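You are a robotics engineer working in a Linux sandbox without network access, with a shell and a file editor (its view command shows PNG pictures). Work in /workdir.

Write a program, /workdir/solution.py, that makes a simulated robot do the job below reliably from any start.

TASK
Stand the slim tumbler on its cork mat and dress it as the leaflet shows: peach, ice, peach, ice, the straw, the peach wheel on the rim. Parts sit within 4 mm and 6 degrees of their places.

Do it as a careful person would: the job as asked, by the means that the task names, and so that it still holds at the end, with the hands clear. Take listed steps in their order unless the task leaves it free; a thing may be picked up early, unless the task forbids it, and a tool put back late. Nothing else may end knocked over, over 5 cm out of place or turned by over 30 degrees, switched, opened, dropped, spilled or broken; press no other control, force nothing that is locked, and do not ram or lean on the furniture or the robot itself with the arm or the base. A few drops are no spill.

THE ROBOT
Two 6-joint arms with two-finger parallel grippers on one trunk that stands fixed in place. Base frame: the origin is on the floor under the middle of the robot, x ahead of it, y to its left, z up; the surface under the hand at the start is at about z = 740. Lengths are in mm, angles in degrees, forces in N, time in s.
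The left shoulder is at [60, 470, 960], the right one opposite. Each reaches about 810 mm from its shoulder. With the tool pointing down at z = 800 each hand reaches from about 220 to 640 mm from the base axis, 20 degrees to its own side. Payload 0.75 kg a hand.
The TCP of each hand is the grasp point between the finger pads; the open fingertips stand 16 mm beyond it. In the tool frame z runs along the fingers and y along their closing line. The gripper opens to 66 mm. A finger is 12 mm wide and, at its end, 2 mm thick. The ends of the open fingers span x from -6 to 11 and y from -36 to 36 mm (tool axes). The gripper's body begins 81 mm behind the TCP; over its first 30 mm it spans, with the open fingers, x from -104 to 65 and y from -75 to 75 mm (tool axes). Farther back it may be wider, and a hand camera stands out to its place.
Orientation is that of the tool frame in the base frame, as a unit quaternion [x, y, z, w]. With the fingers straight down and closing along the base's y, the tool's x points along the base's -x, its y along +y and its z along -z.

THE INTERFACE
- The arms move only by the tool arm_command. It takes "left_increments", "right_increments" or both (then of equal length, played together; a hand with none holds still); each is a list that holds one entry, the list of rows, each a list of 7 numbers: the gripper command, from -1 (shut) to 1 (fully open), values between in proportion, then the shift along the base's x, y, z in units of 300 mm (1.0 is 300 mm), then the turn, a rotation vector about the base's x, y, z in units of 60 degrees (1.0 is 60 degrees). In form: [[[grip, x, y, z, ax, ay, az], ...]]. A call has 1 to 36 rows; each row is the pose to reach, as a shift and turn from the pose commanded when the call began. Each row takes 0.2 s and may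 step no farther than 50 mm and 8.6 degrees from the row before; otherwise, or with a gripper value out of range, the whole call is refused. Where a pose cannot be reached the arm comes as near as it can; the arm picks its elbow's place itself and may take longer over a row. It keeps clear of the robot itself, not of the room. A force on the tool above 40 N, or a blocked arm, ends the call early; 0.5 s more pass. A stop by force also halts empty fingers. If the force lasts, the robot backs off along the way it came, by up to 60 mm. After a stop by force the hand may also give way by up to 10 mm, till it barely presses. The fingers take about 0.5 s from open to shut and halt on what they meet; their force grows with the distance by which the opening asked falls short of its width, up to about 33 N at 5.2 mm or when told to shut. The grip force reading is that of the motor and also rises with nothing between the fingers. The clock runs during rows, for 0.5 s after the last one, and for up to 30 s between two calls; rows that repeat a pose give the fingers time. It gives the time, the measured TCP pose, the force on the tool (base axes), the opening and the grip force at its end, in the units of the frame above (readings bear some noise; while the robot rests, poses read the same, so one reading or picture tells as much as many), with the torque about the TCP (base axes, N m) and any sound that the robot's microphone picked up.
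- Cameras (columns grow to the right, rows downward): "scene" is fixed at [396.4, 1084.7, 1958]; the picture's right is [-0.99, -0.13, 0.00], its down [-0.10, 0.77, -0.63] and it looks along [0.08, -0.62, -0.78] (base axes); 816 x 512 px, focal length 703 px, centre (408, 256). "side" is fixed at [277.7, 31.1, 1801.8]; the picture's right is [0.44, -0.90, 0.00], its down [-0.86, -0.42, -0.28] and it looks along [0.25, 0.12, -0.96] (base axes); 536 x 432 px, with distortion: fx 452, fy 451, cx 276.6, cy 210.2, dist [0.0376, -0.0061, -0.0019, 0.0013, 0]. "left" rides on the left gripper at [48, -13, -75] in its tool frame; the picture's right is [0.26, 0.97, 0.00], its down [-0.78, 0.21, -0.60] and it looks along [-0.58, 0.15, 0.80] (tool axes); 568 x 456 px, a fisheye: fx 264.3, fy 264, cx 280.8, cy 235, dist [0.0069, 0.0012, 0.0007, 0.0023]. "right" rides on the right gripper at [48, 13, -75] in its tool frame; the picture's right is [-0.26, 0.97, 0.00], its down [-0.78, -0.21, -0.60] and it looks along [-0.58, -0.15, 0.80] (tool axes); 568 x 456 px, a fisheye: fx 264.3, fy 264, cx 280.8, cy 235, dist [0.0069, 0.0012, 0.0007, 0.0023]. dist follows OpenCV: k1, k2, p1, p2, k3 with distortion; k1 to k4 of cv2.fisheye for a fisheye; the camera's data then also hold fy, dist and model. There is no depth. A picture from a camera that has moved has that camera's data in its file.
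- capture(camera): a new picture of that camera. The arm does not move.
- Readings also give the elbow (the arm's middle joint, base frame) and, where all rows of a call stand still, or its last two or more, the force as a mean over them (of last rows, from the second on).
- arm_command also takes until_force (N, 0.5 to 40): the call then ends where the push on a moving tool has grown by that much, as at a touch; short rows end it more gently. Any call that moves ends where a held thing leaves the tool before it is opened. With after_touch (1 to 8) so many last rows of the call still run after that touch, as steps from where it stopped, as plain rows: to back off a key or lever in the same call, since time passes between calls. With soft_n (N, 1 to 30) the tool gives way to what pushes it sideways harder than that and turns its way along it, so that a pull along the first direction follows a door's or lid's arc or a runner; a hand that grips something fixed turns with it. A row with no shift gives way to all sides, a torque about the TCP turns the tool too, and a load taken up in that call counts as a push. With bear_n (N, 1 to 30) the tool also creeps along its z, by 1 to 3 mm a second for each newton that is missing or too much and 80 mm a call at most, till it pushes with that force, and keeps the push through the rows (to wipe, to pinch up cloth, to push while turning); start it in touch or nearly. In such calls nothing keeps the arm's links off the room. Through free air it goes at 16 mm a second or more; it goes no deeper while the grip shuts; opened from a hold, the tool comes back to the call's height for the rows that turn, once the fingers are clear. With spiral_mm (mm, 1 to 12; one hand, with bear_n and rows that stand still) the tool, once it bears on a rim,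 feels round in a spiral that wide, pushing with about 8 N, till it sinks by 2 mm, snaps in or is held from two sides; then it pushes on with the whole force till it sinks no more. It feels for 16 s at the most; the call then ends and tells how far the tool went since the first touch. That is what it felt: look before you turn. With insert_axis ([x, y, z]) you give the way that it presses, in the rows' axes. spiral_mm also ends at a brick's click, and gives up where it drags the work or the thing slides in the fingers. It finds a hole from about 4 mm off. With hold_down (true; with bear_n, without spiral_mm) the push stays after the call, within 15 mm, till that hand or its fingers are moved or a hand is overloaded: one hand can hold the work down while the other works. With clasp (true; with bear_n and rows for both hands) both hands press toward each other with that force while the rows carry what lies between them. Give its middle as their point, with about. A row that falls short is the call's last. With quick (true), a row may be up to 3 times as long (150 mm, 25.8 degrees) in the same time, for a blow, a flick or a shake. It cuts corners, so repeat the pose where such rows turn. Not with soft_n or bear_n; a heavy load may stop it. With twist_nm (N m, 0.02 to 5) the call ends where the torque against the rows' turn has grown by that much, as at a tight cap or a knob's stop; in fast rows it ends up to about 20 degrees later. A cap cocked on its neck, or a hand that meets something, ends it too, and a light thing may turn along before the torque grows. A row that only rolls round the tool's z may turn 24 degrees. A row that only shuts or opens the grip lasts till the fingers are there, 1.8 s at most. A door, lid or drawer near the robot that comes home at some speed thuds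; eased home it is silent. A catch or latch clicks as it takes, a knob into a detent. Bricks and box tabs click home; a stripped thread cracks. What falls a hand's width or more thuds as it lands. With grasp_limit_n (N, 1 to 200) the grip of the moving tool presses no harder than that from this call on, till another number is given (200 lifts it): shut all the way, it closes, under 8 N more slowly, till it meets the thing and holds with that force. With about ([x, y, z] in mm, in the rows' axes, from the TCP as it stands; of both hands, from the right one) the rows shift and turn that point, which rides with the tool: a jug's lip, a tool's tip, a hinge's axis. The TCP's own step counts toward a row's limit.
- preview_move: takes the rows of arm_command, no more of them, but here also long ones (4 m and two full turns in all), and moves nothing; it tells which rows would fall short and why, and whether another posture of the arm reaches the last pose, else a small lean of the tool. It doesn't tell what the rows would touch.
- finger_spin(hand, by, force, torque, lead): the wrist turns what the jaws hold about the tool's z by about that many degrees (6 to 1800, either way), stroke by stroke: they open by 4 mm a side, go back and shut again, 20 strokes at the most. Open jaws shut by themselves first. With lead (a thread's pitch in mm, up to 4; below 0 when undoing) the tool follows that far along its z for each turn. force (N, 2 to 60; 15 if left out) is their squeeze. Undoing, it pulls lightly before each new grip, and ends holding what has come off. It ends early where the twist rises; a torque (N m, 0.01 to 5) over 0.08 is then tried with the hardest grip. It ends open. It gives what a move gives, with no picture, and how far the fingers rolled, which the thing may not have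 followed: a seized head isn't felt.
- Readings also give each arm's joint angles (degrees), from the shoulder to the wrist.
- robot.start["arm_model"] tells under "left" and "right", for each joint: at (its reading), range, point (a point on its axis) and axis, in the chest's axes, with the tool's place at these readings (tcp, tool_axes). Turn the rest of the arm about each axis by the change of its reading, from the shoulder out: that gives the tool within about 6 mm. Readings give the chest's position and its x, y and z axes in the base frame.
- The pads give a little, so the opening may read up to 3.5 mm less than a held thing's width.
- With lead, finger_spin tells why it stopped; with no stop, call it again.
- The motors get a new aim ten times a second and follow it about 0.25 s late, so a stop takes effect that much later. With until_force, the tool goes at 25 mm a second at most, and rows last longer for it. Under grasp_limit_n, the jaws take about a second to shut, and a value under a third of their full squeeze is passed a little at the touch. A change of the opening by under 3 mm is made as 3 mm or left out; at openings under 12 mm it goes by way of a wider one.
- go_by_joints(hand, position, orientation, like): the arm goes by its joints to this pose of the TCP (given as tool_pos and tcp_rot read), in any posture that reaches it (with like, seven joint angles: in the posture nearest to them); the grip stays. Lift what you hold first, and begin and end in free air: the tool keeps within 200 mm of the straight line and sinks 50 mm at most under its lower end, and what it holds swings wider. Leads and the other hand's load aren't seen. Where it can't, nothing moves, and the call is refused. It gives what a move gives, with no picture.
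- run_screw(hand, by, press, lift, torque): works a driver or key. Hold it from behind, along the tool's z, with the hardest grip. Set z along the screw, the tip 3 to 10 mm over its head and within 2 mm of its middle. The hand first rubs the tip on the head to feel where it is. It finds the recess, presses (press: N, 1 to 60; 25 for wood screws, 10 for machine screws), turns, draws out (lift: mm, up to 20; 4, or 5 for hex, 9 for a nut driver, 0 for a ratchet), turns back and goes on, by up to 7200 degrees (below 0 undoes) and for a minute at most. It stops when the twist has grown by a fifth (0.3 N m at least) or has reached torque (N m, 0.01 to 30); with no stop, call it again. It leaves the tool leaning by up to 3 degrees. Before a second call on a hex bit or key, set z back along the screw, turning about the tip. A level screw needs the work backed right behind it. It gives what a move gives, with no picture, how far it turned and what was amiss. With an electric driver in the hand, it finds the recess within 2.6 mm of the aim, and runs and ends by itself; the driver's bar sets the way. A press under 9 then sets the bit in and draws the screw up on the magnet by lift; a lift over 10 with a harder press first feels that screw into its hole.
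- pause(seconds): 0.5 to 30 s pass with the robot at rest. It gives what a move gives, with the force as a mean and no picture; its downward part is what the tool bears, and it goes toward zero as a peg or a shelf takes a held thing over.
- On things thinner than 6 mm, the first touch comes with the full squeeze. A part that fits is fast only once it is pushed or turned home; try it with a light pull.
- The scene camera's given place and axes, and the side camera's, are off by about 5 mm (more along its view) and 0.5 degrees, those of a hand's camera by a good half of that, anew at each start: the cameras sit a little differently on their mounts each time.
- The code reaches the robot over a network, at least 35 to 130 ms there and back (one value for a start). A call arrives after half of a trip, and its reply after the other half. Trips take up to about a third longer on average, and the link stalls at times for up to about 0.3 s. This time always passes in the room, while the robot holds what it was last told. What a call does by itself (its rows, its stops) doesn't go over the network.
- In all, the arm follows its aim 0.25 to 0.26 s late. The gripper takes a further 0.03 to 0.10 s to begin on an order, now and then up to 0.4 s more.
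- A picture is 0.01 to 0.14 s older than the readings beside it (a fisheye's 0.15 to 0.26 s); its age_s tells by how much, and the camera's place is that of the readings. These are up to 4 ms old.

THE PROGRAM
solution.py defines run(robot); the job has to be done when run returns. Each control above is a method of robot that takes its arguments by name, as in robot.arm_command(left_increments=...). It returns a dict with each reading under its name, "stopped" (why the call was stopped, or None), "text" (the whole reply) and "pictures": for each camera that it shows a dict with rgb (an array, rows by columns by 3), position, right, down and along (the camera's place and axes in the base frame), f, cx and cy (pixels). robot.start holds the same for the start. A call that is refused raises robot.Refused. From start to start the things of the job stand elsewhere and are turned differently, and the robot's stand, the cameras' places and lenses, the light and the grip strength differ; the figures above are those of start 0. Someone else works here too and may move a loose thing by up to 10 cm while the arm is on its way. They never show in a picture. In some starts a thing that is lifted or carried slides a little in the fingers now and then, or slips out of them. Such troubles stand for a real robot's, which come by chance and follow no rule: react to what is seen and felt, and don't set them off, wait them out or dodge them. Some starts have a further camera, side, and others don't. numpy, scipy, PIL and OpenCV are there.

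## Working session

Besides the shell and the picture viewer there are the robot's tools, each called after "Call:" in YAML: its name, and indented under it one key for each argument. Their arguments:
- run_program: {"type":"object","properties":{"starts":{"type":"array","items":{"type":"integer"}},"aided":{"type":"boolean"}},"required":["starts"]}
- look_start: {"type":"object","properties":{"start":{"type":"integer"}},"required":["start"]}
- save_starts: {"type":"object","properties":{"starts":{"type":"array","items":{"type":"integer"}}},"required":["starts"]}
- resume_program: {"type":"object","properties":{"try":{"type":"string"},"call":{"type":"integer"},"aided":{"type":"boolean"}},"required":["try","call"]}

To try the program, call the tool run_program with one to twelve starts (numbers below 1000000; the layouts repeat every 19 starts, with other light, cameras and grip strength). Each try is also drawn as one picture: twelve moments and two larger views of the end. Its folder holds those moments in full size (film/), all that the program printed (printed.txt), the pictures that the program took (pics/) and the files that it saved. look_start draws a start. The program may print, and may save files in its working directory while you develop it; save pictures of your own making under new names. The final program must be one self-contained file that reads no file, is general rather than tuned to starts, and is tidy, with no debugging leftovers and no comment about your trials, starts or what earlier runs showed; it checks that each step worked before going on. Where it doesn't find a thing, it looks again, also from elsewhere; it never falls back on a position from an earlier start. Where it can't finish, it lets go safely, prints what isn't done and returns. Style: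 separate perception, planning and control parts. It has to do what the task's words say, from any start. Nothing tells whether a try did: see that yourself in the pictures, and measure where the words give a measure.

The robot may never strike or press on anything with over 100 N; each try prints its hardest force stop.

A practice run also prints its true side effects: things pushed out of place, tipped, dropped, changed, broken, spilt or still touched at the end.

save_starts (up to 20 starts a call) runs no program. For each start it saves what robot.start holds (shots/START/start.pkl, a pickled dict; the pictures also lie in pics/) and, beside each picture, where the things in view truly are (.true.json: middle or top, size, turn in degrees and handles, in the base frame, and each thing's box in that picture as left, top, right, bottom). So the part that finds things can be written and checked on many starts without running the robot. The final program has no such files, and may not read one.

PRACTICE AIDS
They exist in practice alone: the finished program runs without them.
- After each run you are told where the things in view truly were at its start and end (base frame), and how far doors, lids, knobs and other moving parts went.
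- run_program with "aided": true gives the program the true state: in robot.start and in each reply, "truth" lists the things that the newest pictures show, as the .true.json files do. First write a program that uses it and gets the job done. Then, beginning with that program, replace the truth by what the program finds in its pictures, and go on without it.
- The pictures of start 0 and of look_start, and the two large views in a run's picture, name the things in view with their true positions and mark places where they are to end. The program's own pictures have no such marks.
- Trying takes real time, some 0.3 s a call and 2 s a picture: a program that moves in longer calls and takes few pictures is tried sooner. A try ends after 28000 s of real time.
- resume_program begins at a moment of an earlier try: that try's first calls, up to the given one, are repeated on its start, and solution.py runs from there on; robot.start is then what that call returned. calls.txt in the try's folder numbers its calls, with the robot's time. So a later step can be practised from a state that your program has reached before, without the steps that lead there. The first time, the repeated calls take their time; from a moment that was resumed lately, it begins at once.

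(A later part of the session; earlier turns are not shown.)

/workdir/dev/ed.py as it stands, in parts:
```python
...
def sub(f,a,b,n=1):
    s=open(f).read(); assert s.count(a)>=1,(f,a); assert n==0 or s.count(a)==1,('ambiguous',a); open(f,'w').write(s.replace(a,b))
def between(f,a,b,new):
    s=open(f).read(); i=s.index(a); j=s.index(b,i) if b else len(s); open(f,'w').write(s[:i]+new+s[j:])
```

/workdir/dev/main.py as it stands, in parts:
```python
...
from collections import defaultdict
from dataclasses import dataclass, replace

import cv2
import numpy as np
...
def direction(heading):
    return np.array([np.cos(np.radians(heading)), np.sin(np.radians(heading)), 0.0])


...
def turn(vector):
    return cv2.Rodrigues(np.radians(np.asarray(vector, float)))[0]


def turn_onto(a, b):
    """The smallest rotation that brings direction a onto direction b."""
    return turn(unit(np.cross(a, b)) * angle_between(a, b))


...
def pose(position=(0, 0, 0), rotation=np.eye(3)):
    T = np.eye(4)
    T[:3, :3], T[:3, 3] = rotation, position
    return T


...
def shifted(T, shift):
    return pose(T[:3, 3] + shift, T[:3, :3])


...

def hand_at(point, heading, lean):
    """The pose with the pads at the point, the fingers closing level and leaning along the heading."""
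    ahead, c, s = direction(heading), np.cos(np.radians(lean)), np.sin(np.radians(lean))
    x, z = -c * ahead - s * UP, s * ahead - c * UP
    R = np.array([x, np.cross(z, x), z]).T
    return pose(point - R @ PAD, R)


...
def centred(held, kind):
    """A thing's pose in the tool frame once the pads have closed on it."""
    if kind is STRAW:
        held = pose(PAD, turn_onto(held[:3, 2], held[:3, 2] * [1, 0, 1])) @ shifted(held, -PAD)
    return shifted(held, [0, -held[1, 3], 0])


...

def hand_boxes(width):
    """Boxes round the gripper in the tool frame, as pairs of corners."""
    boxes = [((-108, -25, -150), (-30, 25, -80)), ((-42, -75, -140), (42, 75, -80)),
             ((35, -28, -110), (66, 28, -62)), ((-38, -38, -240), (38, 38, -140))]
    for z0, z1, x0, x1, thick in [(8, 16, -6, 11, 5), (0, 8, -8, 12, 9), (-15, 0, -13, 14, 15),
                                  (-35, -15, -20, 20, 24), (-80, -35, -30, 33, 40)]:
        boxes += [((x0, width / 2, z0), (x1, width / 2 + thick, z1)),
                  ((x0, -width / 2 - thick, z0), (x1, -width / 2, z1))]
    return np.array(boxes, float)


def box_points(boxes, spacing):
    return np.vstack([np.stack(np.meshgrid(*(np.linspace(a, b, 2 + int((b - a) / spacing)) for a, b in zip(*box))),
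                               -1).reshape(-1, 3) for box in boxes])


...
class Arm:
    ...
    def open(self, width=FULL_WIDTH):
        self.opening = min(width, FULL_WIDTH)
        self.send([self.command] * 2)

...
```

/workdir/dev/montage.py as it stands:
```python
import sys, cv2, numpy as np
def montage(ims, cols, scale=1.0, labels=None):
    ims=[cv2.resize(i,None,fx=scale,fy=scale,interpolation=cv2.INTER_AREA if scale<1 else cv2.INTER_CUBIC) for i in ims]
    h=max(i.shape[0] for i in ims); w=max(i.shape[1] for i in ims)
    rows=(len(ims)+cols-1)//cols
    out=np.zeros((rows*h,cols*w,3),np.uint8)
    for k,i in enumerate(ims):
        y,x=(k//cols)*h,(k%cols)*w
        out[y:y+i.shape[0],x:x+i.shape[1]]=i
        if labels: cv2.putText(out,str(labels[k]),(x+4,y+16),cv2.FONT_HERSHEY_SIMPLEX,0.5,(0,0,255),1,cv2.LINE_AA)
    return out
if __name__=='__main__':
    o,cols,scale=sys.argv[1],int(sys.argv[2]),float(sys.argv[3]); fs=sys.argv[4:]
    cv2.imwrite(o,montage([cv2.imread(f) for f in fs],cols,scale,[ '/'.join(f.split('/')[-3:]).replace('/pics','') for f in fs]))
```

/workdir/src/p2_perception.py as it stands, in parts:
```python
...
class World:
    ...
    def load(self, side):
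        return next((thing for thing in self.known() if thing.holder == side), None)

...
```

```bash
cd /workdir && cat src/p6_job.py
```

```text
# ======================================================================================
# The job: finding, taking and carrying
# ======================================================================================

@dataclass
class Grip:
    """How a thing is taken."""
    force: float        # or None for a pinch
    opening: float      # of the fingers on their way in
    width: float        # of the thing between them
    depth: float        # how far the thing stands out over the pads


class Worker:
    """The skills that the steps share."""
    HOMES = {PEACH: "board", WHEEL: "board", ICE: "pan", STRAW: "stand"}
    CLOSE_VIEWS = [(140, 25, 0), (110, 30, 30), (110, 30, -30)]     # height, lean, swing
    LOOKOUTS = {"left": [(540, 310), (450, 90), (560, 520), (620, 130), (400, 300), (400, 520)],
                "right": [(520, -110), (420, -200), (420, 0)]}
    PARKING = {"left": (400, 480), "right": (400, -340)}

    def __init__(self, robot):
        self.robot = robot
        self.world = World(robot.start)
        self.eyes = Eyes(robot, self.world)
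        self.arms = {side: Arm(robot, self.world, side) for side in SIDES}
        self.left, self.right = self.arms["left"], self.arms["right"]
        self.things, self.where, self.place = self.world.things, self.world.where, self.world.place
        self.done = set()

    def park(self, arm):
        point = np.array([*self.PARKING[arm.side], 1010.0])
        goal = hand_at(point, arm.plan.outward(point), 15)
        if length(twist_between(arm.tool, goal)) > 30:
            arm.travel(goal)

    def survey(self):
        """Takes stock with the fixed cameras and from over the middle of the table."""
        large = [self.things[name] for name in ("glass", "mat", "board", "pan", "stand")]
        for camera, data in self.robot.start["pictures"].items():
            if camera not in SIDES:
                self.eyes.look(camera, self.world.develop(camera, data))
                for thing in large:
                    if thing.pose is None:
                        self.eyes.spot(thing)
        self.park(self.right)
        self.view(self.left, np.array([*self.LOOKOUTS["left"][0], TABLE]), 290)

    def view(self, arm, point, height, lean=15.0, swing=0.0):
        """Looks at a place with a hand's camera, and drops from the world what is plainly not there."""
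        arm.travel(arm.plan.view(point * [1, 1, 0] + TABLE * UP, height, lean, swing))
        for thing, seen in self.eyes.look(arm.side).items():
            if seen is False and thing.holder is None and thing.fit.visible > 0.8:
                print("gone", thing.name, round(thing.fit.support, 2))  # dbg
                self.world.lose(thing)

    def find(self, thing):
        """Searches from one viewpoint after another till the thing's place is known."""
        if thing.pose is None and not any(self.search(thing)):
            raise Trouble(f"the {thing.name} is not to be found")

    def search(self, thing):
        arm = self.right if thing.kind in (STAND, STRAW) else self.left
        small, last = thing.kind in self.HOMES, thing.last_place
        if small:
            home = self.things[self.HOMES[thing.kind]]
            for height, lean, swing in self.CLOSE_VIEWS:
                self.find(home)
                self.view(arm, self.place(home), height + 110 * (thing.kind is STRAW), lean, swing)
                if home.pose is not None:
                    self.spot_contents(home)
                yield thing.pose is not None
        elif last is not None:
            yield self.eyes.spot(thing, around(last, 130))
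        if last is not None:
            self.view(arm, last, 200 if small else 290)
            yield self.eyes.spot(thing, around(last, 160))
        for point in self.LOOKOUTS[arm.side]:
            for camera in self.world.cameras.keys() - set(SIDES) if not small else ():
                self.eyes.look(camera)
                yield self.eyes.spot(thing)
            self.view(arm, np.array([*point, TABLE]), 200 if small else 290)
            yield self.eyes.spot(thing)

    def spot_contents(self, home):
        for name in ("wheel", "peach 1", "peach 2", "ice 1", "ice 2", "straw"):
            thing, point = self.things[name], self.place(home)
            if self.HOMES[thing.kind] == home.name and thing.pose is None and thing not in self.done:
                if thing.kind is STRAW:
                    self.eyes.spot_at(thing, pose(point + (STRAW.height - STAND.height) * UP), [3, 3, 1, 2, 2, 0])
                else:
                    self.eyes.spot(thing, around(point, 1.4 * home.kind.radius), self.world.ground(point))

    def confirm(self, arm, thing):
        """Looks with the hand's camera, and fails if the thing is not where it was."""
        seen = self.eyes.look(arm.side)[thing]
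        if seen is False:
            self.world.lose(thing)
            raise Trouble(f"the {thing.name} is no longer in its place")
        return seen

    def take(self, arm, thing, choose, grip):
        """Comes in along the thing's z to the hand's pose that choose gives, and shuts the fingers."""
        def backed(distance):
            T = self.where(thing)
            return shifted(T @ grasp, distance * T[:3, 2])

        grasp = inverse(self.where(thing)) @ choose()
        arm.opening = FULL_WIDTH
        arm.travel(arm.plan.within_reach(backed(grip.depth + 70)))
        self.confirm(arm, thing)
        arm.opening = grip.opening
        grasp = inverse(self.where(thing)) @ choose()
        for distance in (grip.depth + 35, grip.depth + 12, 0):
            arm.slide(backed(distance), 14.0)
            if distance < grip.depth + 20:
                arm.settle(backed(distance))
            self.confirm(arm, thing)
        arm.settle(backed(0), across=1.0, down=1.5, angle=1.0)
        held = inverse(arm.tool) @ self.where(thing)
        width = arm.shut(grip.force) if grip.force else arm.pinch(grip.width)
        print("took", thing.name, "off", (held @ grasp)[:3, 3], "width", width)  # dbg
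        if not -5 < width - grip.width < 6:
            arm.open(grip.opening)
            self.world.lose(thing)
            raise Trouble(f"the fingers did not close on the {thing.name}")
        self.world.put(thing, centred(held, thing.kind), [0.8, 0.5, 0.8, 0.7, 1.0, 1.0], arm.side)
        arm.held_width = width

    def check_load(self, arm):
        """Measures how the load lies in the fingers now. Returns which things the picture shows."""
        thing = self.world.load(arm.side)
        if arm.width < arm.held_width - 4:
            raise Trouble(f"the {thing.name} has slipped out of the fingers")
        self.world.loosen(thing.span, [0.4, 0.1, 0.6, 0.2, 0.7, 0.2])
        seen = self.eyes.look(arm.side)
        if seen[thing] is False and thing.kind is not ICE:
            self.world.loosen(thing.span, [5, 0.5, 8, 2, 8, 2])
            seen[thing] = self.world.measure(self.eyes.picture, thing)
            print("slid?", thing.name, seen[thing])  # dbg
        if thing.kind is STRAW and arm is self.left:
            self.eyes.track_straw(thing)
        return seen

    def bring(self, arm, goal, target, step=10.0):
        """Checks the load and the thing that it goes to, then moves straight to the pose that goal gives."""
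        if self.check_load(arm)[target] is False:
            self.world.lose(target)
            raise Trouble(f"the {target.name} is no longer in its place")
        arm.slide(goal(), step)
        arm.settle(goal())

    def let_go(self, arm, spreads, wider=FULL_WIDTH):
        thing = self.world.load(arm.side)
        T = self.where(thing)
        arm.open(arm.width + wider)
        self.world.put(thing, T, spreads)


# ======================================================================================
# The job: its steps
# ======================================================================================

class Job(Worker):
    TRIES = 5
    PIECES = ("peach 1", "ice 1", "peach 2", "ice 2")
    PIECE_GRIPS = {PEACH: Grip(3, 44, PEACH_SIDE, 7), ICE: Grip(6, 52, ICE_SIDE, 9)}
    STRAW_HOLD = 12.0   # from the straw's top to the left hand's pads

    def __init__(self, robot):
        super().__init__(robot)
        self.glass, self.mat, self.straw, self.wheel = (self.things[n] for n in ("glass", "mat", "straw", "wheel"))
        self.filled, self.obstacles = 0.0, []
        self.straw_side = None

    def seat(self):
        return self.place(self.mat) + (GLASS_HEIGHT - MAT_RECESS) * UP

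    def stand_glass(self):
        arm, glass, mat, seat = self.left, self.glass, self.mat, self.seat

        def choose():
            point, heading = self.place(glass) - 28 * UP, arm.plan.outward(seat())
            options = [(abs(lean - 20) / 3 + abs(swing) / 10 + arm.plan.strain(hand_at(seat(), heading, lean)),
                        hand_at(point, arm.plan.outward(point) + swing, lean))
                       for lean in range(10, 50, 5) for swing in (-30, -15, 0, 15, 30)]
            return arm.plan.choose(options, FULL_WIDTH, [glass])

        def over_seat(height):
            return holding(glass.pose, pose(seat() + height * UP), arm.plan.outward(seat()))

        self.find(mat)
        if glass.holder is None:
            self.find(glass)
            self.take(arm, glass, choose, Grip(25, FULL_WIDTH, 2 * GLASS_RADIUS, 28))
            arm.rise(26, 10.0)
        self.check_load(arm)
        arm.travel(over_seat(22), level=True, step=14.0, gap=10.0)
        for height in (14, 9, 9):
            self.bring(arm, lambda: over_seat(height), mat, 8.0)
        for height in (3, -2):
            arm.slide(over_seat(height), 3.0)
        self.let_go(arm, [2, 2, 2, 1, 1, 0])
        self.eyes.look("left")
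        arm.rise(60, 14.0)
        self.confirm(arm, glass)
        offset = self.place(glass) - seat()
        print("glass offset", offset, "tilt", round(angle_between(self.where(glass)[:3, 2], UP), 1))  # dbg
        if length(offset) > 3.2:
            raise Trouble("the glass is not in the middle of its mat")

    def look_into_glass(self):
        self.left.opening = FULL_WIDTH
        self.left.travel(self.left.plan.view_down(self.place(self.glass) + 120 * UP))
        self.confirm(self.left, self.glass)

    def add_piece(self, piece):
        arm, glass, grip = self.left, self.glass, self.PIECE_GRIPS[piece.kind]

        def choose():
            T, over = self.where(piece), self.place(glass) + 50 * UP
            options = [(abs(lean - 18) / 3 + arm.plan.strain(hand_at(over, arm.plan.outward(over), lean)),
                        hand_at(T[:3, 3] + 7 * UP, bearing(T[:3, 0]) + quarter, lean))
                       for lean in range(0, 48, 6) for quarter in (0, 90, 180, 270)]
            return arm.plan.choose(options, grip.opening, [piece])

        def over_glass(height):
            return holding(piece.pose, pose(self.place(glass) + height * UP), arm.plan.outward(self.place(glass)))

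        self.find(glass)
        if piece.holder is None:
            self.find(piece)
            self.take(arm, piece, choose, grip)
            arm.rise(45)
        self.check_load(arm)
        arm.travel(over_glass(52))
        for height in (26, 26, 4, -10 if piece.kind is PEACH else -5):
            self.bring(arm, lambda: over_glass(height), glass)
        arm.open(arm.width + 3.5)
        self.world.lose(piece)
        arm.rise(35, 12.0)
        self.look_into_glass()
        T = self.eyes.spot_in_glass(piece, GLASS_DEPTH - self.filled - 15)
        if T is None:
            raise Trouble(f"the {piece.name} has not landed in the glass")
        self.filled += 30.5
        self.obstacles.append((placed(T, piece.kind.shape), 1.5 if piece.kind is ICE else 0.0))
        self.done.add(piece)

    def fetch_straw(self):
        arm, straw = self.right, self.straw

        def choose():
            T = self.where(straw)
            heading = arm.plan.outward(T[:3, 3]) - bearing(T[:3, 0])
            options = [(abs(swing - 30) / 10 + abs(lean - 70) / 5, T @ hand_at(0 * UP, heading + swing, lean))
                       for swing in range(-45, 61, 15) for lean in (60, 70)]
            return arm.plan.choose(options, 40, [straw], rise=110)

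        self.park(self.left)
        self.find(straw)
        self.take(arm, straw, choose, Grip(4, 40, 2 * STRAW_RADIUS, STRAW_LENGTH / 2))
        arm.slide(shifted(arm.tool, 65 * self.where(straw)[:3, 2]), 10.0)

    def hand_over(self):
        giver, taker, straw = self.right, self.left, self.straw
        meeting = pose((420, 0, 930), turn(25 * direction(190)))
        giver.travel(holding(straw.pose, meeting, 90))
        self.check_load(giver)

        def choose():
            T = self.where(straw)
            facing = heading_of(inverse(T) @ giver.tool) + 180
            return T @ hand_at((STRAW_LENGTH / 2 - self.STRAW_HOLD) * UP, facing, 29)

        self.take(taker, straw, choose, Grip(4, 40, 2 * STRAW_RADIUS, self.STRAW_HOLD))
        giver.open(30)
        giver.slide(giver.tool @ pose((0, 0, -50)), 14.0)
        self.eyes.stripes = None
        self.check_load(taker)
        giver.opening = FULL_WIDTH
        self.park(giver)

    def sink_straw(self, side):
        """Slides the straw down along the wall till it stops. Returns how deep its tip has got."""
        arm, straw, glass = self.left, self.straw, self.glass
        out = direction(side)

        def upright(depth):
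            centre = self.place(glass) + 18 * out + (STRAW_LENGTH / 2 - depth) * UP
            return holding(straw.pose, pose(centre), arm.plan.outward(centre))

        def depth_of_tip():
            return self.place(glass)[2] - placed(self.where(straw), -STRAW_LENGTH / 2 * UP)[2]

        self.check_load(arm)
        arm.travel(upright(-25))
        for depth in (-8, -8, 8):
            self.bring(arm, lambda: upright(depth), glass, 7.0)
        entry = shifted(upright(0), 2.5 * out - self.place(glass))
        room = placed(entry, PAD)[2] - 14
        start = straw.pose
        for depth in [*np.arange(9, min(GLASS_DEPTH + 4, room), 11.5), min(GLASS_DEPTH + 4, room)]:
            goal = shifted(entry, self.place(glass) - depth * UP)
            goal = swung(goal, placed(goal, PAD), (1.8 + depth / 60) * np.cross(out, UP))
            arm.slide(goal, 6.0, rest=1)
            arm.settle(goal, across=1.5, down=5.0, angle=1.0, tries=2)
            self.check_load(arm)
            slid = (inverse(start) @ straw.pose)[2, 3]
            print("  straw", depth, round(depth_of_tip(), 1), "slid", round(slid, 1), round(straw.fit.support, 2))  # dbg
            if slid > 3.5:
                break
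        return depth_of_tip()

    def add_straw(self):
        arm, straw, glass = self.left, self.straw, self.glass
        self.find(glass)
        if straw.holder is None:
            self.fetch_straw()
        if straw.holder == "right":
            self.hand_over()
        side = self.straw_side = widest_gap(self.obstacles)
        depth = self.sink_straw(side)
        if depth < GLASS_DEPTH - 20:
            self.obstacles.append((ring(4, 0) + GLASS_BORE * direction(side), 0.0))
            arm.rise(depth + 20, 10.0)
            raise Trouble("a piece is in the straw's way")
        T = self.where(straw)
        upright = holding(straw.pose, pose(self.place(glass) + 22 * direction(side) + (STRAW_LENGTH / 2 - depth) * UP), heading_of(arm.tool))
        self.let_go(arm, [2, 2, 1, 2, 2, 0], 8)
        arm.rise(35, 8.0)
        arm.open()
        seen = self.eyes.look("left")[straw]
        print("straw", seen, self.place(straw) - self.place(glass), angle_between(straw.pose[:3, 2], UP))  # dbg
        self.done.add(straw)

    def add_wheel(self):
        arm, wheel, glass = self.left, self.wheel, self.glass

        def on_rim(side, height):
            return self.place(glass) + 27.6 * direction(side) + (WHEEL_RADIUS - WHEEL_SLIT + height) * UP

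        def places(held):
            return [(abs(swing) / 6, holding(held, pose(on_rim(side, 0)), side + flip), side, side + flip)
                    for swing in range(-90, 91, 15) for side in [self.straw_side + 180 + swing] for flip in (0, 180)]

        def choose():
            T, options = self.where(wheel), []
            for lean in range(0, 50, 5):
                grasp = hand_at(12 * UP, 0, lean)
                cost = abs(lean - 22) / 3 + min(cost + arm.plan.strain(shifted(at, 45 * UP))
                                                for cost, at, *_ in places(inverse(grasp)) if cost < 6)
                options += [(min(cost, 50), T @ hand_at(12 * UP, flip, lean)) for flip in (0, 180)]
            return arm.plan.choose(options, 30, [wheel], rise=40)

        self.find(glass)
        if wheel.holder is None:
            self.find(wheel)
            self.take(arm, wheel, choose, Grip(None, 30, WHEEL_THICKNESS, 13))
            arm.rise(40, 8.0)
        self.check_load(arm)
        _, side, heading = arm.plan.choose(places(wheel.pose), 22, [glass], rise=45)

        def over_rim(height):
            return holding(wheel.pose, pose(on_rim(side, height)), heading)

        arm.travel(over_rim(45))
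        for height in (27, 27, 13, 4):
            self.bring(arm, lambda: over_rim(height), glass, 5.0)
            print("  wheel", height, wheel.pose[:3, 3], round(wheel.fit.visible, 2), round(wheel.fit.support, 2))  # dbg
        self.check_load(arm)
        arm.slide(over_rim(-1.5), 3.0)
        self.let_go(arm, [2, 2, 2, 2, 0.5, 2], 10)
        arm.rise(35, 8.0)
        arm.open()
        self.confirm(arm, wheel)
        self.look_into_glass()
        print("wheel", side, heading, self.place(wheel) - on_rim(side, 0), wheel.pose[:3, 1])  # dbg

    def recover(self):
        for arm in self.arms.values():
            load = self.world.load(arm.side)
            if load is not None and arm.width < arm.held_width - 4:
                self.world.lose(load)
                arm.open()

    def complete(self, step):
        for _ in range(self.TRIES):
            try:
                step()
                return True
            except Trouble as trouble:
                print(f"Trying again, as {trouble}.")
                self.recover()
        return False

    def run(self):
        steps = [("the survey", self.survey), ("the glass on its mat", self.stand_glass)]
        steps += [(name, lambda name=name: self.add_piece(self.things[name])) for name in self.PIECES]
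        steps += [("the straw", self.add_straw), ("the wheel", self.add_wheel)]
        for index, (title, step) in enumerate(steps):
            if not self.complete(step):
                print("Not done:", ", ".join(title for title, _ in steps[index:]))
                return
        self.park(self.left)
        self.eyes.look("scene")


def run(robot):
    Job(robot).run()
```

```bash
cd /workdir && cat dev/harness.py dev/stub.py dev/build.py dev/replay.py dev/show.py dev/lg.py dev/ed.py dev/tr.py; ls runs shots | head -80
```

```text
import sys, pickle, shutil, traceback, time, numpy as np, builtins
np.set_printoptions(precision=1,suppress=True,linewidth=190)
QUIET=False
class Rec:
    def __init__(s,robot): s.r=robot; s.start=robot.start; s.Refused=robot.Refused; s.log=[]
    def __getattr__(s,name):
        def call(**kw):
            try: rep=getattr(s.r,name)(**kw)
            except s.Refused as e: s.log.append((name,kw,('refused',str(e)))); raise
            s.log.append((name,kw,rep))
            if rep.get('stopped'): print('  STOP',rep['stopped'])
            return rep
        return call
def run(robot,entry=None):
    shutil.copy('/workdir/dev/main.py','main_used.py')
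    import main
    r=Rec(robot); pr=builtins.print; t0=time.process_time()
    dbg=open('dbg.txt','w')
    def p(*a,**k):
        pr(f'[{len(r.log)}]',*a,file=dbg,flush=True)
        if not QUIET and str(a[0]).startswith(('Try','Not','slid')): pr(f'[{len(r.log)}]',*a,**k)
    main.print=p
    try: (entry or main.run)(r)
    except Exception: traceback.print_exc(file=sys.stdout)
    finally:
        pr('calls',len(r.log),'pics',sum(l[0]=='capture' for l in r.log),'cpu',round(time.process_time()-t0))
        pickle.dump((r.start,r.log),open('log.pkl','wb'))
import sys; sys.path.insert(0,'/workdir/dev')
from harness import run
import glob,sys
src='\n'.join(open(f).read().rstrip('\n')+'\n\n' for f in sorted(glob.glob('/workdir/src/p*.py'))).rstrip('\n')+'\n'
open('/workdir/dev/main.py','w').write(src)
if 'final' in sys.argv: open('/workdir/solution.py','w').write(''.join(l for l in src.splitlines(True) if not l.rstrip().endswith('# dbg')))
"""replay.py RUN [cur] : replays a run; import and use play(run) for snapshots"""
import sys; sys.path.insert(0,'/workdir/dev')
import importlib.util, pickle, copy, glob, numpy as np, traceback
class End(BaseException): pass
class Robot:
    class Refused(Exception): pass
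    def __init__(s,start,log): s.start,s.log,s.k=start,log,0; s.truth=start.get('truth')
    def __getattr__(s,name):
        def call(**kw):
            if s.k>=len(s.log): raise End
            n,k0,rep=s.log[s.k]
            while name=='capture' and n!='capture':
                if not isinstance(rep,tuple): s.world.read(rep); s.last=rep
                s.k+=1
                if s.k>=len(s.log): raise End
                n,k0,rep=s.log[s.k]
            if name!='capture' and n=='capture': return dict(s.last,stopped=None)
            if k0.get('camera')!=kw.get('camera'): print('DIVERGED at',s.k,n,name); raise End
            if name!='capture': s.last=rep
            s.k+=1
            if isinstance(rep,tuple): raise s.Refused(rep[1])
            if name=='capture': s.truth=rep.get('truth')
            return rep
        return call
def folder(run):
    a=str(run).split('/'); return glob.glob(f'/workdir/runs/{int(a[0]):03d}_'+(f'start{a[1]}' if len(a)>1 else '*'))[0]
def load(run,cur=False):
    d=folder(run)
    if cur: import main as m
    else:
        sp=importlib.util.spec_from_file_location('main',d+'/main_used.py'); m=importlib.util.module_from_spec(sp); sys.modules['main']=m; sp.loader.exec_module(m)
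    return m,pickle.load(open(d+'/log.pkl','rb'))
def play(run,cur=False,quiet=True,hook=None):
    """returns list of dict(k,pic,before,after,seen,truth) for each observe"""
    m,(st,log)=load(run,cur); r=Robot(st,log); S=[]
    m.print=(lambda *a,**k:None) if quiet else (lambda *a,**k:print(f'[{r.k}]',*a,**k))
    orig=m.World.observe
    def cp(w): return copy.deepcopy(w,{id(t.kind):t.kind for t in w.things.values()})
    def obs(w,pic,things,*a,**kw):
        b=cp(w); seen=orig(w,pic,things,*a,**kw); p=copy.copy(pic)
        S.append(dict(k=r.k,pic=p,before=b,after=cp(w),seen={t.name:v for t,v in seen.items()},truth=r.truth))
        return seen
    m.World.observe=obs; init=m.World.__init__
    def ini(w,*a): init(w,*a); r.world=w
    m.World.__init__=ini
    if hook: hook(m,r)
    try: m.run(r)
    except End: pass
    except Exception as e: print('EXC',repr(e)); quiet or traceback.print_exc()
    m.World.observe=orig; m.World.__init__=init; del m.print
    return m,S,log
"""show.py RUN 'list of call numbers or None' [cols] [scale] [cur]"""
from replay import *
a=sys.argv; m,S,log=play(a[1],'cur' in a)
from util import *
want=eval(a[2]) if len(a)>2 else None
ims=[];lab=[]
for s in S:
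    W=s['after']
    if want is None:
        o=[]
        for n,v in s['seen'].items():
            t=W.things[n]
            if v is None: continue
            tt=trues(s['truth'],n); e=''
            if tt:
                d=[W.where(t)[:3,3]-true_pose(x,t.kind)[:3,3] for x in tt]; e=str(min(d,key=length).round(1).tolist()).replace(' ','')
            o.append(f"{n[:2]+n[-1]}{'' if v else ' MISS'} {t.fit.support:.2f}{e}")
        print(s['k'],s['pic'].camera[:2],' '.join(o))
    elif s['k'] in want or want=='all':
        k=float(a[4]) if len(a)>4 else 1
        ims.append(overlay(W,s['pic'],{W.things[n]:v for n,v in s['seen'].items()},k)); lab.append(s['k'])
if ims: cv2.imwrite('/workdir/tmp/a.png',montage(ims,int(a[3]) if len(a)>3 else 3,1,lab))
"""lg.py RUN from to [side]"""
from replay import *
a=sys.argv; st,log=pickle.load(open(folder(a[1])+'/log.pkl','rb')); side=a[4] if len(a)>4 else 'left'
for k,(n,kw,r) in enumerate(log):
    if int(a[2])<=k+1<=int(a[3]):
        if isinstance(r,tuple): print(k+1,r); continue
        if n=='capture': print(k+1,'capture',kw['camera']); continue
        rows=kw.get(side+'_increments',[[[np.nan]]])[0]
        print(k+1,f"t{r['t']:.1f} rows {len(rows)} open {(rows[-1][0]+1)*33:.1f} lim {kw.get('grasp_limit_n')}",r[side+'_tool_pos'],'F',r[side+'_force'],'w',r[side+'_grip_width'],'ff',r[side+'_finger_force'],r['stopped'] or '')
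p1,p2,p3,p4,p5,p6=[f'/workdir/src/{x}.py' for x in 'p1_geometry p2_perception p3_eyes p4_planning p5_control p6_job'.split()]
def sub(f,a,b,n=1):
    s=open(f).read(); assert s.count(a)>=1,(f,a); assert n==0 or s.count(a)==1,('ambiguous',a); open(f,'w').write(s.replace(a,b))
def between(f,a,b,new):
    s=open(f).read(); i=s.index(a); j=s.index(b,i) if b else len(s); open(f,'w').write(s[:i]+new+s[j:])
"""tr.py RUN key from to: truth of things matching key relative to the glass/mat"""
from replay import *
a=sys.argv; st,log=pickle.load(open(folder(a[1])+'/log.pkl','rb'))
for k,(n,kw,r) in enumerate(log):
    if n=='capture' and int(a[3])<=k+1<=int(a[4]):
        print(k+1,' | '.join(f"{t['name'].split()[-1]} {[round(x) for x in t['centre']]} y{t['yaw']:.0f} t{t['tilt']} {t['foot_top_z']}" for t in r['truth'] if any(q in t['name'] for q in a[2].split(','))))
runs:
002_start11
003_start1
004_start1
005_start7
006_start2
007_start0
007_start1
007_start3
007_start4
007_start5
007_start6
008_start4
009_start4
010_start12
011_start12
012_start0
013_start0
014_start0
014_start4
014_start7
015_start0
015_start7
016_start0
016_start4
017_start0
017_start2
017_start3
018_start0
018_start2
019_start0
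019_start2
019_start3
020_start4
021_start2
021_start4

shots:
0
1
10
11
12
13
14
15
16
17
18
2
3
4
5
6
7
8
9
```

```bash
cd /workdir && cat dev/util.py; ls shots/2 shots/2/pics; python - <<'E'
import json
d=json.load(open('/workdir/shots/2/pics/000_scene.true.json'))
for t in (d if isinstance(d,list) else d['things']): print({k:v for k,v in t.items() if k!='box'})
E
ls runs/021_start4; cat runs/021_start4/dbg.txt | head -60
```

```text
import sys; sys.path.insert(0,'/workdir/dev')
import numpy as np, pickle, cv2, time
import main as M
from main import *
from geo import load_start, truth
from montage import montage
np.set_printoptions(precision=2,suppress=True,linewidth=190)
KEY={'mat':'mat','glass':'tumbler','board':'board','pan':'pan','stand':'stand','peach':'piece','wheel':'wheel','ice':'ice block','straw':'striped'}
def trues(T,name): return [t for t in T or [] if KEY[name.split()[0]] in t['name']]
def true_pose(t,kind):
    c=np.array(t['centre'],float)
    if kind in (M.MAT,M.BOARD,M.PAN): c[2]=TABLE+kind.height
    if kind is M.GLASS: c[2]+=80
    return pose(c,turn(t['yaw']*UP))
def canvas(pic,k=2): return cv2.resize(np.clip(pic.rgb,0,255).astype(np.uint8)[...,::-1],None,fx=k,fy=k,interpolation=cv2.INTER_CUBIC)
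def draw(im,pic,pts,col=(0,255,0),k=2):
    o=Outline(pic,pts,4)
    for u in o.uv:
        if abs(u).max()<2000: cv2.circle(im,tuple(((u+.5)*k-.5).round().astype(int)),1 if k>1.5 else 0,col,-1)
def overlay(W,pic,seen={},k=2):
    im=canvas(pic,k); b=cv2.resize(pic.blind,None,fx=k,fy=k,interpolation=cv2.INTER_NEAREST)
    cv2.drawContours(im,cv2.findContours(b,cv2.RETR_LIST,cv2.CHAIN_APPROX_NONE)[0],-1,(255,255,0),1)
    for t in W.known(): draw(im,pic,placed(W.where(t),t.kind.shape),{True:(0,255,0),False:(0,0,255),None:(255,0,255)}[seen.get(t)],k)
    return im
shots/2:
pics
start.pkl

shots/2/pics:
000_left.json
000_left.png
000_left.true.json
000_right.json
000_right.png
000_right.true.json
000_scene.json
000_scene.png
000_scene.true.json
000_side.json
000_side.png
000_side.true.json
{'name': 'rimmed cork mat', 'centre': [547.0, 239.0, 745.0], 'size': [96.0, 96.0, 11.0], 'yaw': -102.0, 'tilt': 0, 'foot_top_z': [740.0, 751.0]}
{'name': 'slim sugared tumbler', 'centre': [469.0, 361.0, 820.0], 'size': [58.0, 58.0, 160.0], 'yaw': -86.0, 'tilt': 0, 'foot_top_z': [740.0, 900.0]}
{'name': 'peach piece', 'centre': [451.0, 75.0, 764.0], 'size': [29.0, 29.0, 29.0], 'yaw': -128.0, 'tilt': 0, 'foot_top_z': [750.0, 779.0]}
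{'name': 'ice block', 'centre': [571.0, 510.0, 760.0], 'size': [34.0, 33.0, 34.0], 'yaw': -110.0, 'tilt': 7, 'foot_top_z': [740.0, 780.0]}
{'name': 'peach piece', 'centre': [449.0, 8.0, 764.0], 'size': [29.0, 29.0, 29.0], 'yaw': -148.0, 'tilt': 0, 'foot_top_z': [750.0, 779.0]}
{'name': 'ice block', 'centre': [543.0, 458.0, 760.0], 'size': [34.0, 33.0, 34.0], 'yaw': -124.0, 'tilt': 7, 'foot_top_z': [740.0, 780.0]}
{'name': 'peach wheel', 'centre': [387.0, -12.0, 786.0], 'size': [50.0, 10.0, 50.0], 'yaw': -140.0, 'tilt': 0, 'foot_top_z': [761.0, 811.0]}
{'name': 'striped straw', 'centre': [626.0, -135.0, 841.0], 'size': [6.0, 6.0, 190.0], 'yaw': -140.0, 'tilt': 2, 'foot_top_z': [746.0, 936.0]}
{'name': 'steel ice pan', 'centre': [559.0, 484.0, 746.0], 'size': [140.0, 90.0, 12.0], 'yaw': -118.0, 'tilt': 0, 'foot_top_z': [740.0, 752.0]}
{'name': 'garnish board', 'centre': [425.0, 20.0, 761.0], 'size': [170.0, 110.0, 42.0], 'yaw': -140.0, 'tilt': 0, 'foot_top_z': [740.0, 782.0]}
calls.txt
dbg.txt
film
film.png
log.pkl
main_used.py
pics
printed.txt
solution.py
[14] took glass off [-1.1  0.1 -0.7] width 57.4
[36] glass offset [-3.2  1.2 -0.9] tilt 0.8
[36] Trying again, as the glass is not in the middle of its mat.
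[51] took glass off [ 0.8  0.2 -0.2] width 57.4
[78] glass offset [-3.6  1.3 -2.5] tilt 0.9
[78] Trying again, as the glass is not in the middle of its mat.
[94] took glass off [ 1.4 -0.1  0.9] width 57.1
[120] glass offset [-3.1  0.1 -1.5] tilt 1.3
[120] Trying again, as the glass is not in the middle of its mat.
[135] took glass off [ 0.3 -0.2 -0.4] width 57.1
[162] glass offset [-3.6  1.2 -0.9] tilt 0.8
[162] Trying again, as the glass is not in the middle of its mat.
[176] took glass off [-0.5 -0.5 -1.2] width 57.1
[200] glass offset [-2.9  0.3 -1. ] tilt 0.5
[220] took peach 1 off [-0.8  0.   0.9] width 26.4
[242] in glass peach 1 0.66 (array([   6.9,   -2.7, -131.1]), -14)
[244] gone pan 0.99
[266] took ice 1 off [-0.1 -0.3 -1.2] width 31.0
[290] in glass ice 1 0.48 (array([   3.4,    3.4, -101.3]), 30)
[306] took peach 2 off [-0.6 -0.8 -0.7] width 26.6
[325] in glass peach 2 0.64 (array([ -5.7,  -0.4, -70.7]), -20)
[340] took ice 2 off [-0.8  0.6 -0.9] width 31.0
[341] Trying again, as the left arm was stopped: stopped in row 4 (left hand): the held thing left the tool; the commanded pose is now the measured one.
[365] took ice 2 off [ 0.7 -1.   0.6] width 31.0
[394] in glass ice 2 0.32 (array([ -5.4,   3.3, -40.7]), -34)
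[412] took straw off [-0.6 -0.7 -0.6] width 4.8
[417] Trying again, as the straw is no longer in its place.
[432] Trying again, as the straw is not to be found.
[442] Trying again, as the straw is no longer in its place.
[456] Trying again, as the straw is not to be found.
[470] Trying again, as the straw is not to be found.
[470] Not done: the straw, the wheel
```

View /workdir/start0/pics/000_scene.png

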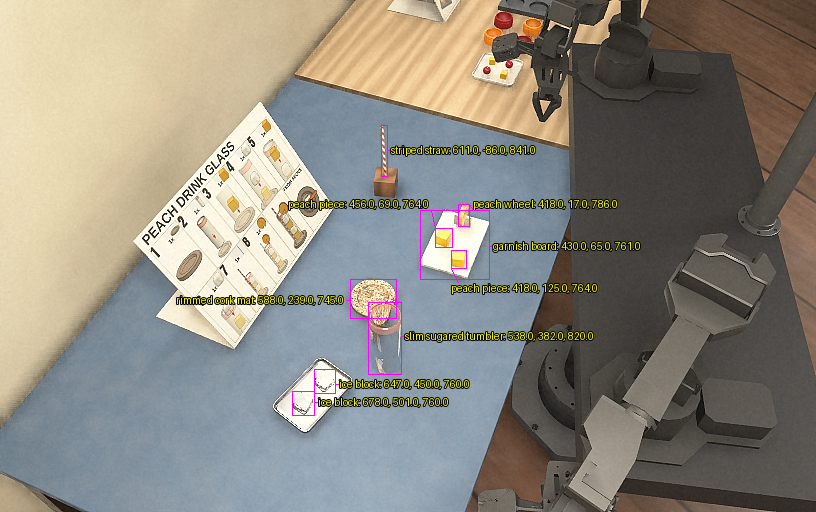

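```bash
cd /workdir/dev && cat > e1.py <<'E'
from ed import *
# finer finger boxes
between(p4,'def hand_boxes(width):','def box_points','''@lru_cache(maxsize=64)
def hand_boxes(width):
    """Boxes round the gripper in the tool frame, as pairs of corners."""
    boxes = [((-108, -25, -150), (-30, 25, -80)), ((-42, -75, -140), (42, 75, -80)),
             ((35, -28, -110), (66, 28, -62)), ((-38, -38, -240), (38, 38, -140))]
    cuts = np.array([[z, *xs, ys[1]] for z, xs, ys in FINGER_CUTS[::-1]])
    levels = (16.4, 12, 8, 3, -3, -9, -15, -22, -30, -40, -52, -82)
    for z1, z0 in zip(levels, levels[1:]):
        x0, x1, thick = (np.interp(z0, cuts[:, 0], column) for column in cuts.T[1:])
        boxes += [((x0, width / 2, z0), (x1, width / 2 + thick, z1)),
                  ((x0, -width / 2 - thick, z0), (x1, -width / 2, z1))]
    return np.array(boxes, float)


''')
sub(p1,'from dataclasses import dataclass, replace\n','from dataclasses import dataclass, replace\nfrom functools import lru_cache\n')
sub(p4,'''def hand_at(point, heading, lean):
    """The pose with the pads at the point, the fingers closing level and leaning along the heading."""
    ahead, c, s = direction(heading), np.cos(np.radians(lean)), np.sin(np.radians(lean))
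    x, z = -c * ahead - s * UP, s * ahead - c * UP
    R = np.array([x, np.cross(z, x), z]).T
''','''def hand_at(point, heading, lean, bank=0.0):
    """The pose with the pads at the point and the fingers leaning along the heading. Unbanked, they close level."""
    ahead, c, s = direction(heading), np.cos(np.radians(lean)), np.sin(np.radians(lean))
    x, z = -c * ahead - s * UP, s * ahead - c * UP
    R = turn(bank * ahead) @ np.array([x, np.cross(z, x), z]).T
''')
sub(p4,'''    return shifted(held, [0, -held[1, 3], 0])
''','''    if kind.period:
        face = max(np.vstack([held[:3, :3].T, -held[:3, :3].T]), key=lambda normal: normal[1])
        held = pose(held[:3, 3], turn_onto(face, [0, 1, 0]) @ held[:3, :3])
    return shifted(held, [0, -held[1, 3], 0])
''')
E
python e1.py; cat t9.py | head -40; cat geo.py | head -40
```

```text
from replay import *
from util import *
m,S,log=play(sys.argv[1]); ks=eval(sys.argv[2])
ims=[];im2=[]
for s in S:
    if s['k'] in ks:
        W=s['after']; pic=s['pic']; G=W.where(W.things['glass']); u=pic.pixels(W.place(W.things['mat'])).round().astype(int)
        im=canvas(pic,3); draw(im,pic,placed(G,np.vstack([ring(29,-160),ring(29,-100)])),(0,255,0),3)
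        y0=max(u[1]-60,0); sl=np.s_[y0*3:(y0+125)*3,(u[0]-65)*3:(u[0]+65)*3]
        ims.append(im[sl]); ch=(pic.shown(MAT)*255).astype(np.uint8); im2.append(cv2.resize(np.repeat(ch[...,None],3,2),None,fx=3,fy=3)[sl])
cv2.imwrite('/workdir/tmp/a.png',montage(ims+im2,len(ims),1))
import numpy as np, cv2, json, pickle, glob
from scipy.spatial.transform import Rotation as Rot
def unit(v): v=np.asarray(v,float); return v/np.linalg.norm(v,axis=-1,keepdims=True)
def ortho(R):
    u,_,vt=np.linalg.svd(R); return u@vt
class Cam:
    def __init__(s,d):
        s.p=np.array(d['position'],float); s.R=ortho(np.array([d['right'],d['down'],d['along']],float).T)
        s.fx=d['f']; s.fy=d.get('fy',d['f']); s.cx=d['cx']; s.cy=d['cy']; s.model=d.get('model'); s.dist=np.array(d.get('dist',[0]*5),float)
    def pix(s,q):
        q=np.asarray(q,float); x,y,z=q[...,0],q[...,1],q[...,2]
        if s.model=='fisheye':
            r=np.hypot(x,y)+1e-12; t=np.arctan2(r,z); k=s.dist; t2=t*t
            d=t*(1+t2*(k[0]+t2*(k[1]+t2*(k[2]+t2*k[3]))))/r; a,b=x*d,y*d
        else:
            a,b=x/z,y/z; k1,k2,p1,p2,k3=s.dist; r2=a*a+b*b; g=1+r2*(k1+r2*(k2+r2*k3))
            a,b=a*g+2*p1*a*b+p2*(r2+2*a*a), b*g+p1*(r2+2*b*b)+2*p2*a*b
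        return np.stack([s.fx*a+s.cx,s.fy*b+s.cy],-1)
    def proj(s,P): return s.pix((np.asarray(P,float)-s.p)@s.R)
    def cray(s,uv):
        uv=np.asarray(uv,float); a=(uv[...,0]-s.cx)/s.fx; b=(uv[...,1]-s.cy)/s.fy
        if s.model=='fisheye':
            d=np.hypot(a,b)+1e-12; t=d.copy(); k=s.dist
            for _ in range(8):
                t2=t*t; t=d/(1+t2*(k[0]+t2*(k[1]+t2*(k[2]+t2*k[3]))))
            return np.stack([a/d*np.sin(t),b/d*np.sin(t),np.cos(t)],-1)
        k1,k2,p1,p2,k3=s.dist; x,y=a.copy(),b.copy()
        for _ in range(8):
            r2=x*x+y*y; g=1+r2*(k1+r2*(k2+r2*k3))
            x,y=(a-2*p1*x*y-p2*(r2+2*x*x))/g,(b-p1*(r2+2*y*y)-2*p2*x*y)/g
        return unit(np.stack([x,y,np.ones_like(x)],-1))
    def ray(s,uv): return s.cray(uv)@s.R.T
    def plane(s,uv,z):
        d=s.ray(uv); return s.p+d*((z-s.p[2])/d[...,2])[...,None]
def load_start(n): return pickle.load(open(f'/workdir/shots/{n}/start.pkl','rb'))
def truth(n):
    T={}
    for f in sorted(glob.glob(f'/workdir/shots/{n}/pics/*.true.json')):
        for t in json.load(open(f))['things']: T[(t['name'],tuple(t['centre']))]=t
    return list(T.values())
```

```bash
cd /workdir && sed -n '1,3p;392,398p' runs/021_start4/calls.txt | cut -c1-200; cat dev/t10.py; cat runs/021_start2/dbg.txt
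```

```text
1 6.8 s arm_command
2 9.2 s arm_command
3 9.2 s capture
392 428.8 s arm_command
393 433.5 s arm_command
394 433.5 s capture
395 437.9 s arm_command
396 440.3 s arm_command
397 440.3 s capture
398 444.8 s arm_command
from replay import *
from util import *
for run in sys.argv[1:]:
  m,S,log=play(run)
  for s in S:
    W0=s['after']; g=W0.things['glass']; mat=W0.things['mat']
    if g.pose is None or mat.pose is None or s['pic'].camera!='left' or not s['seen'].get('mat') or length((W0.place(g)-W0.place(mat))[:2])>20 or s['k']>80: continue
    W=copy.deepcopy(W0,{id(t.kind):t.kind for t in W0.things.values()}); W.__class__=M.World
    for t in W.things.values(): t.kind=M.World.THINGS[t.name]
    pic=s['pic']; pic.__class__=M.Picture; g=W.things['glass']; mat=W.things['mat']
    tg,tm=trues(s['truth'],'glass')[0],trues(s['truth'],'mat')[0]; tr=np.subtract(tg['centre'],tm['centre'])[:2]
    rel=lambda z:(placed(W.where(g),z*UP)-W.place(mat))[:2].round(1)
    b=rel(-80),rel(-160); ok=W.measure_foot(pic)
    print(run,s['k'],g.holder,'true',tr,'t',tg['tilt'],'mid',b[0],'>',rel(-80),'base',b[1],'>',rel(-160),ok,round(g.fit.visible,2),round(g.fit.support,2))
[13] took glass off [ 0.1 -0.2  1.4] width 57.8
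[37] glass offset [-2.7 -0.6  0.3] tilt 0.7
[39] Trying again, as no pose is in reach and clear.
[39] Trying again, as no pose is in reach and clear.
[39] Trying again, as no pose is in reach and clear.
[39] Trying again, as no pose is in reach and clear.
[39] Trying again, as no pose is in reach and clear.
[39] Not done: peach 1, ice 1, peach 2, ice 2, the straw, the wheel
```

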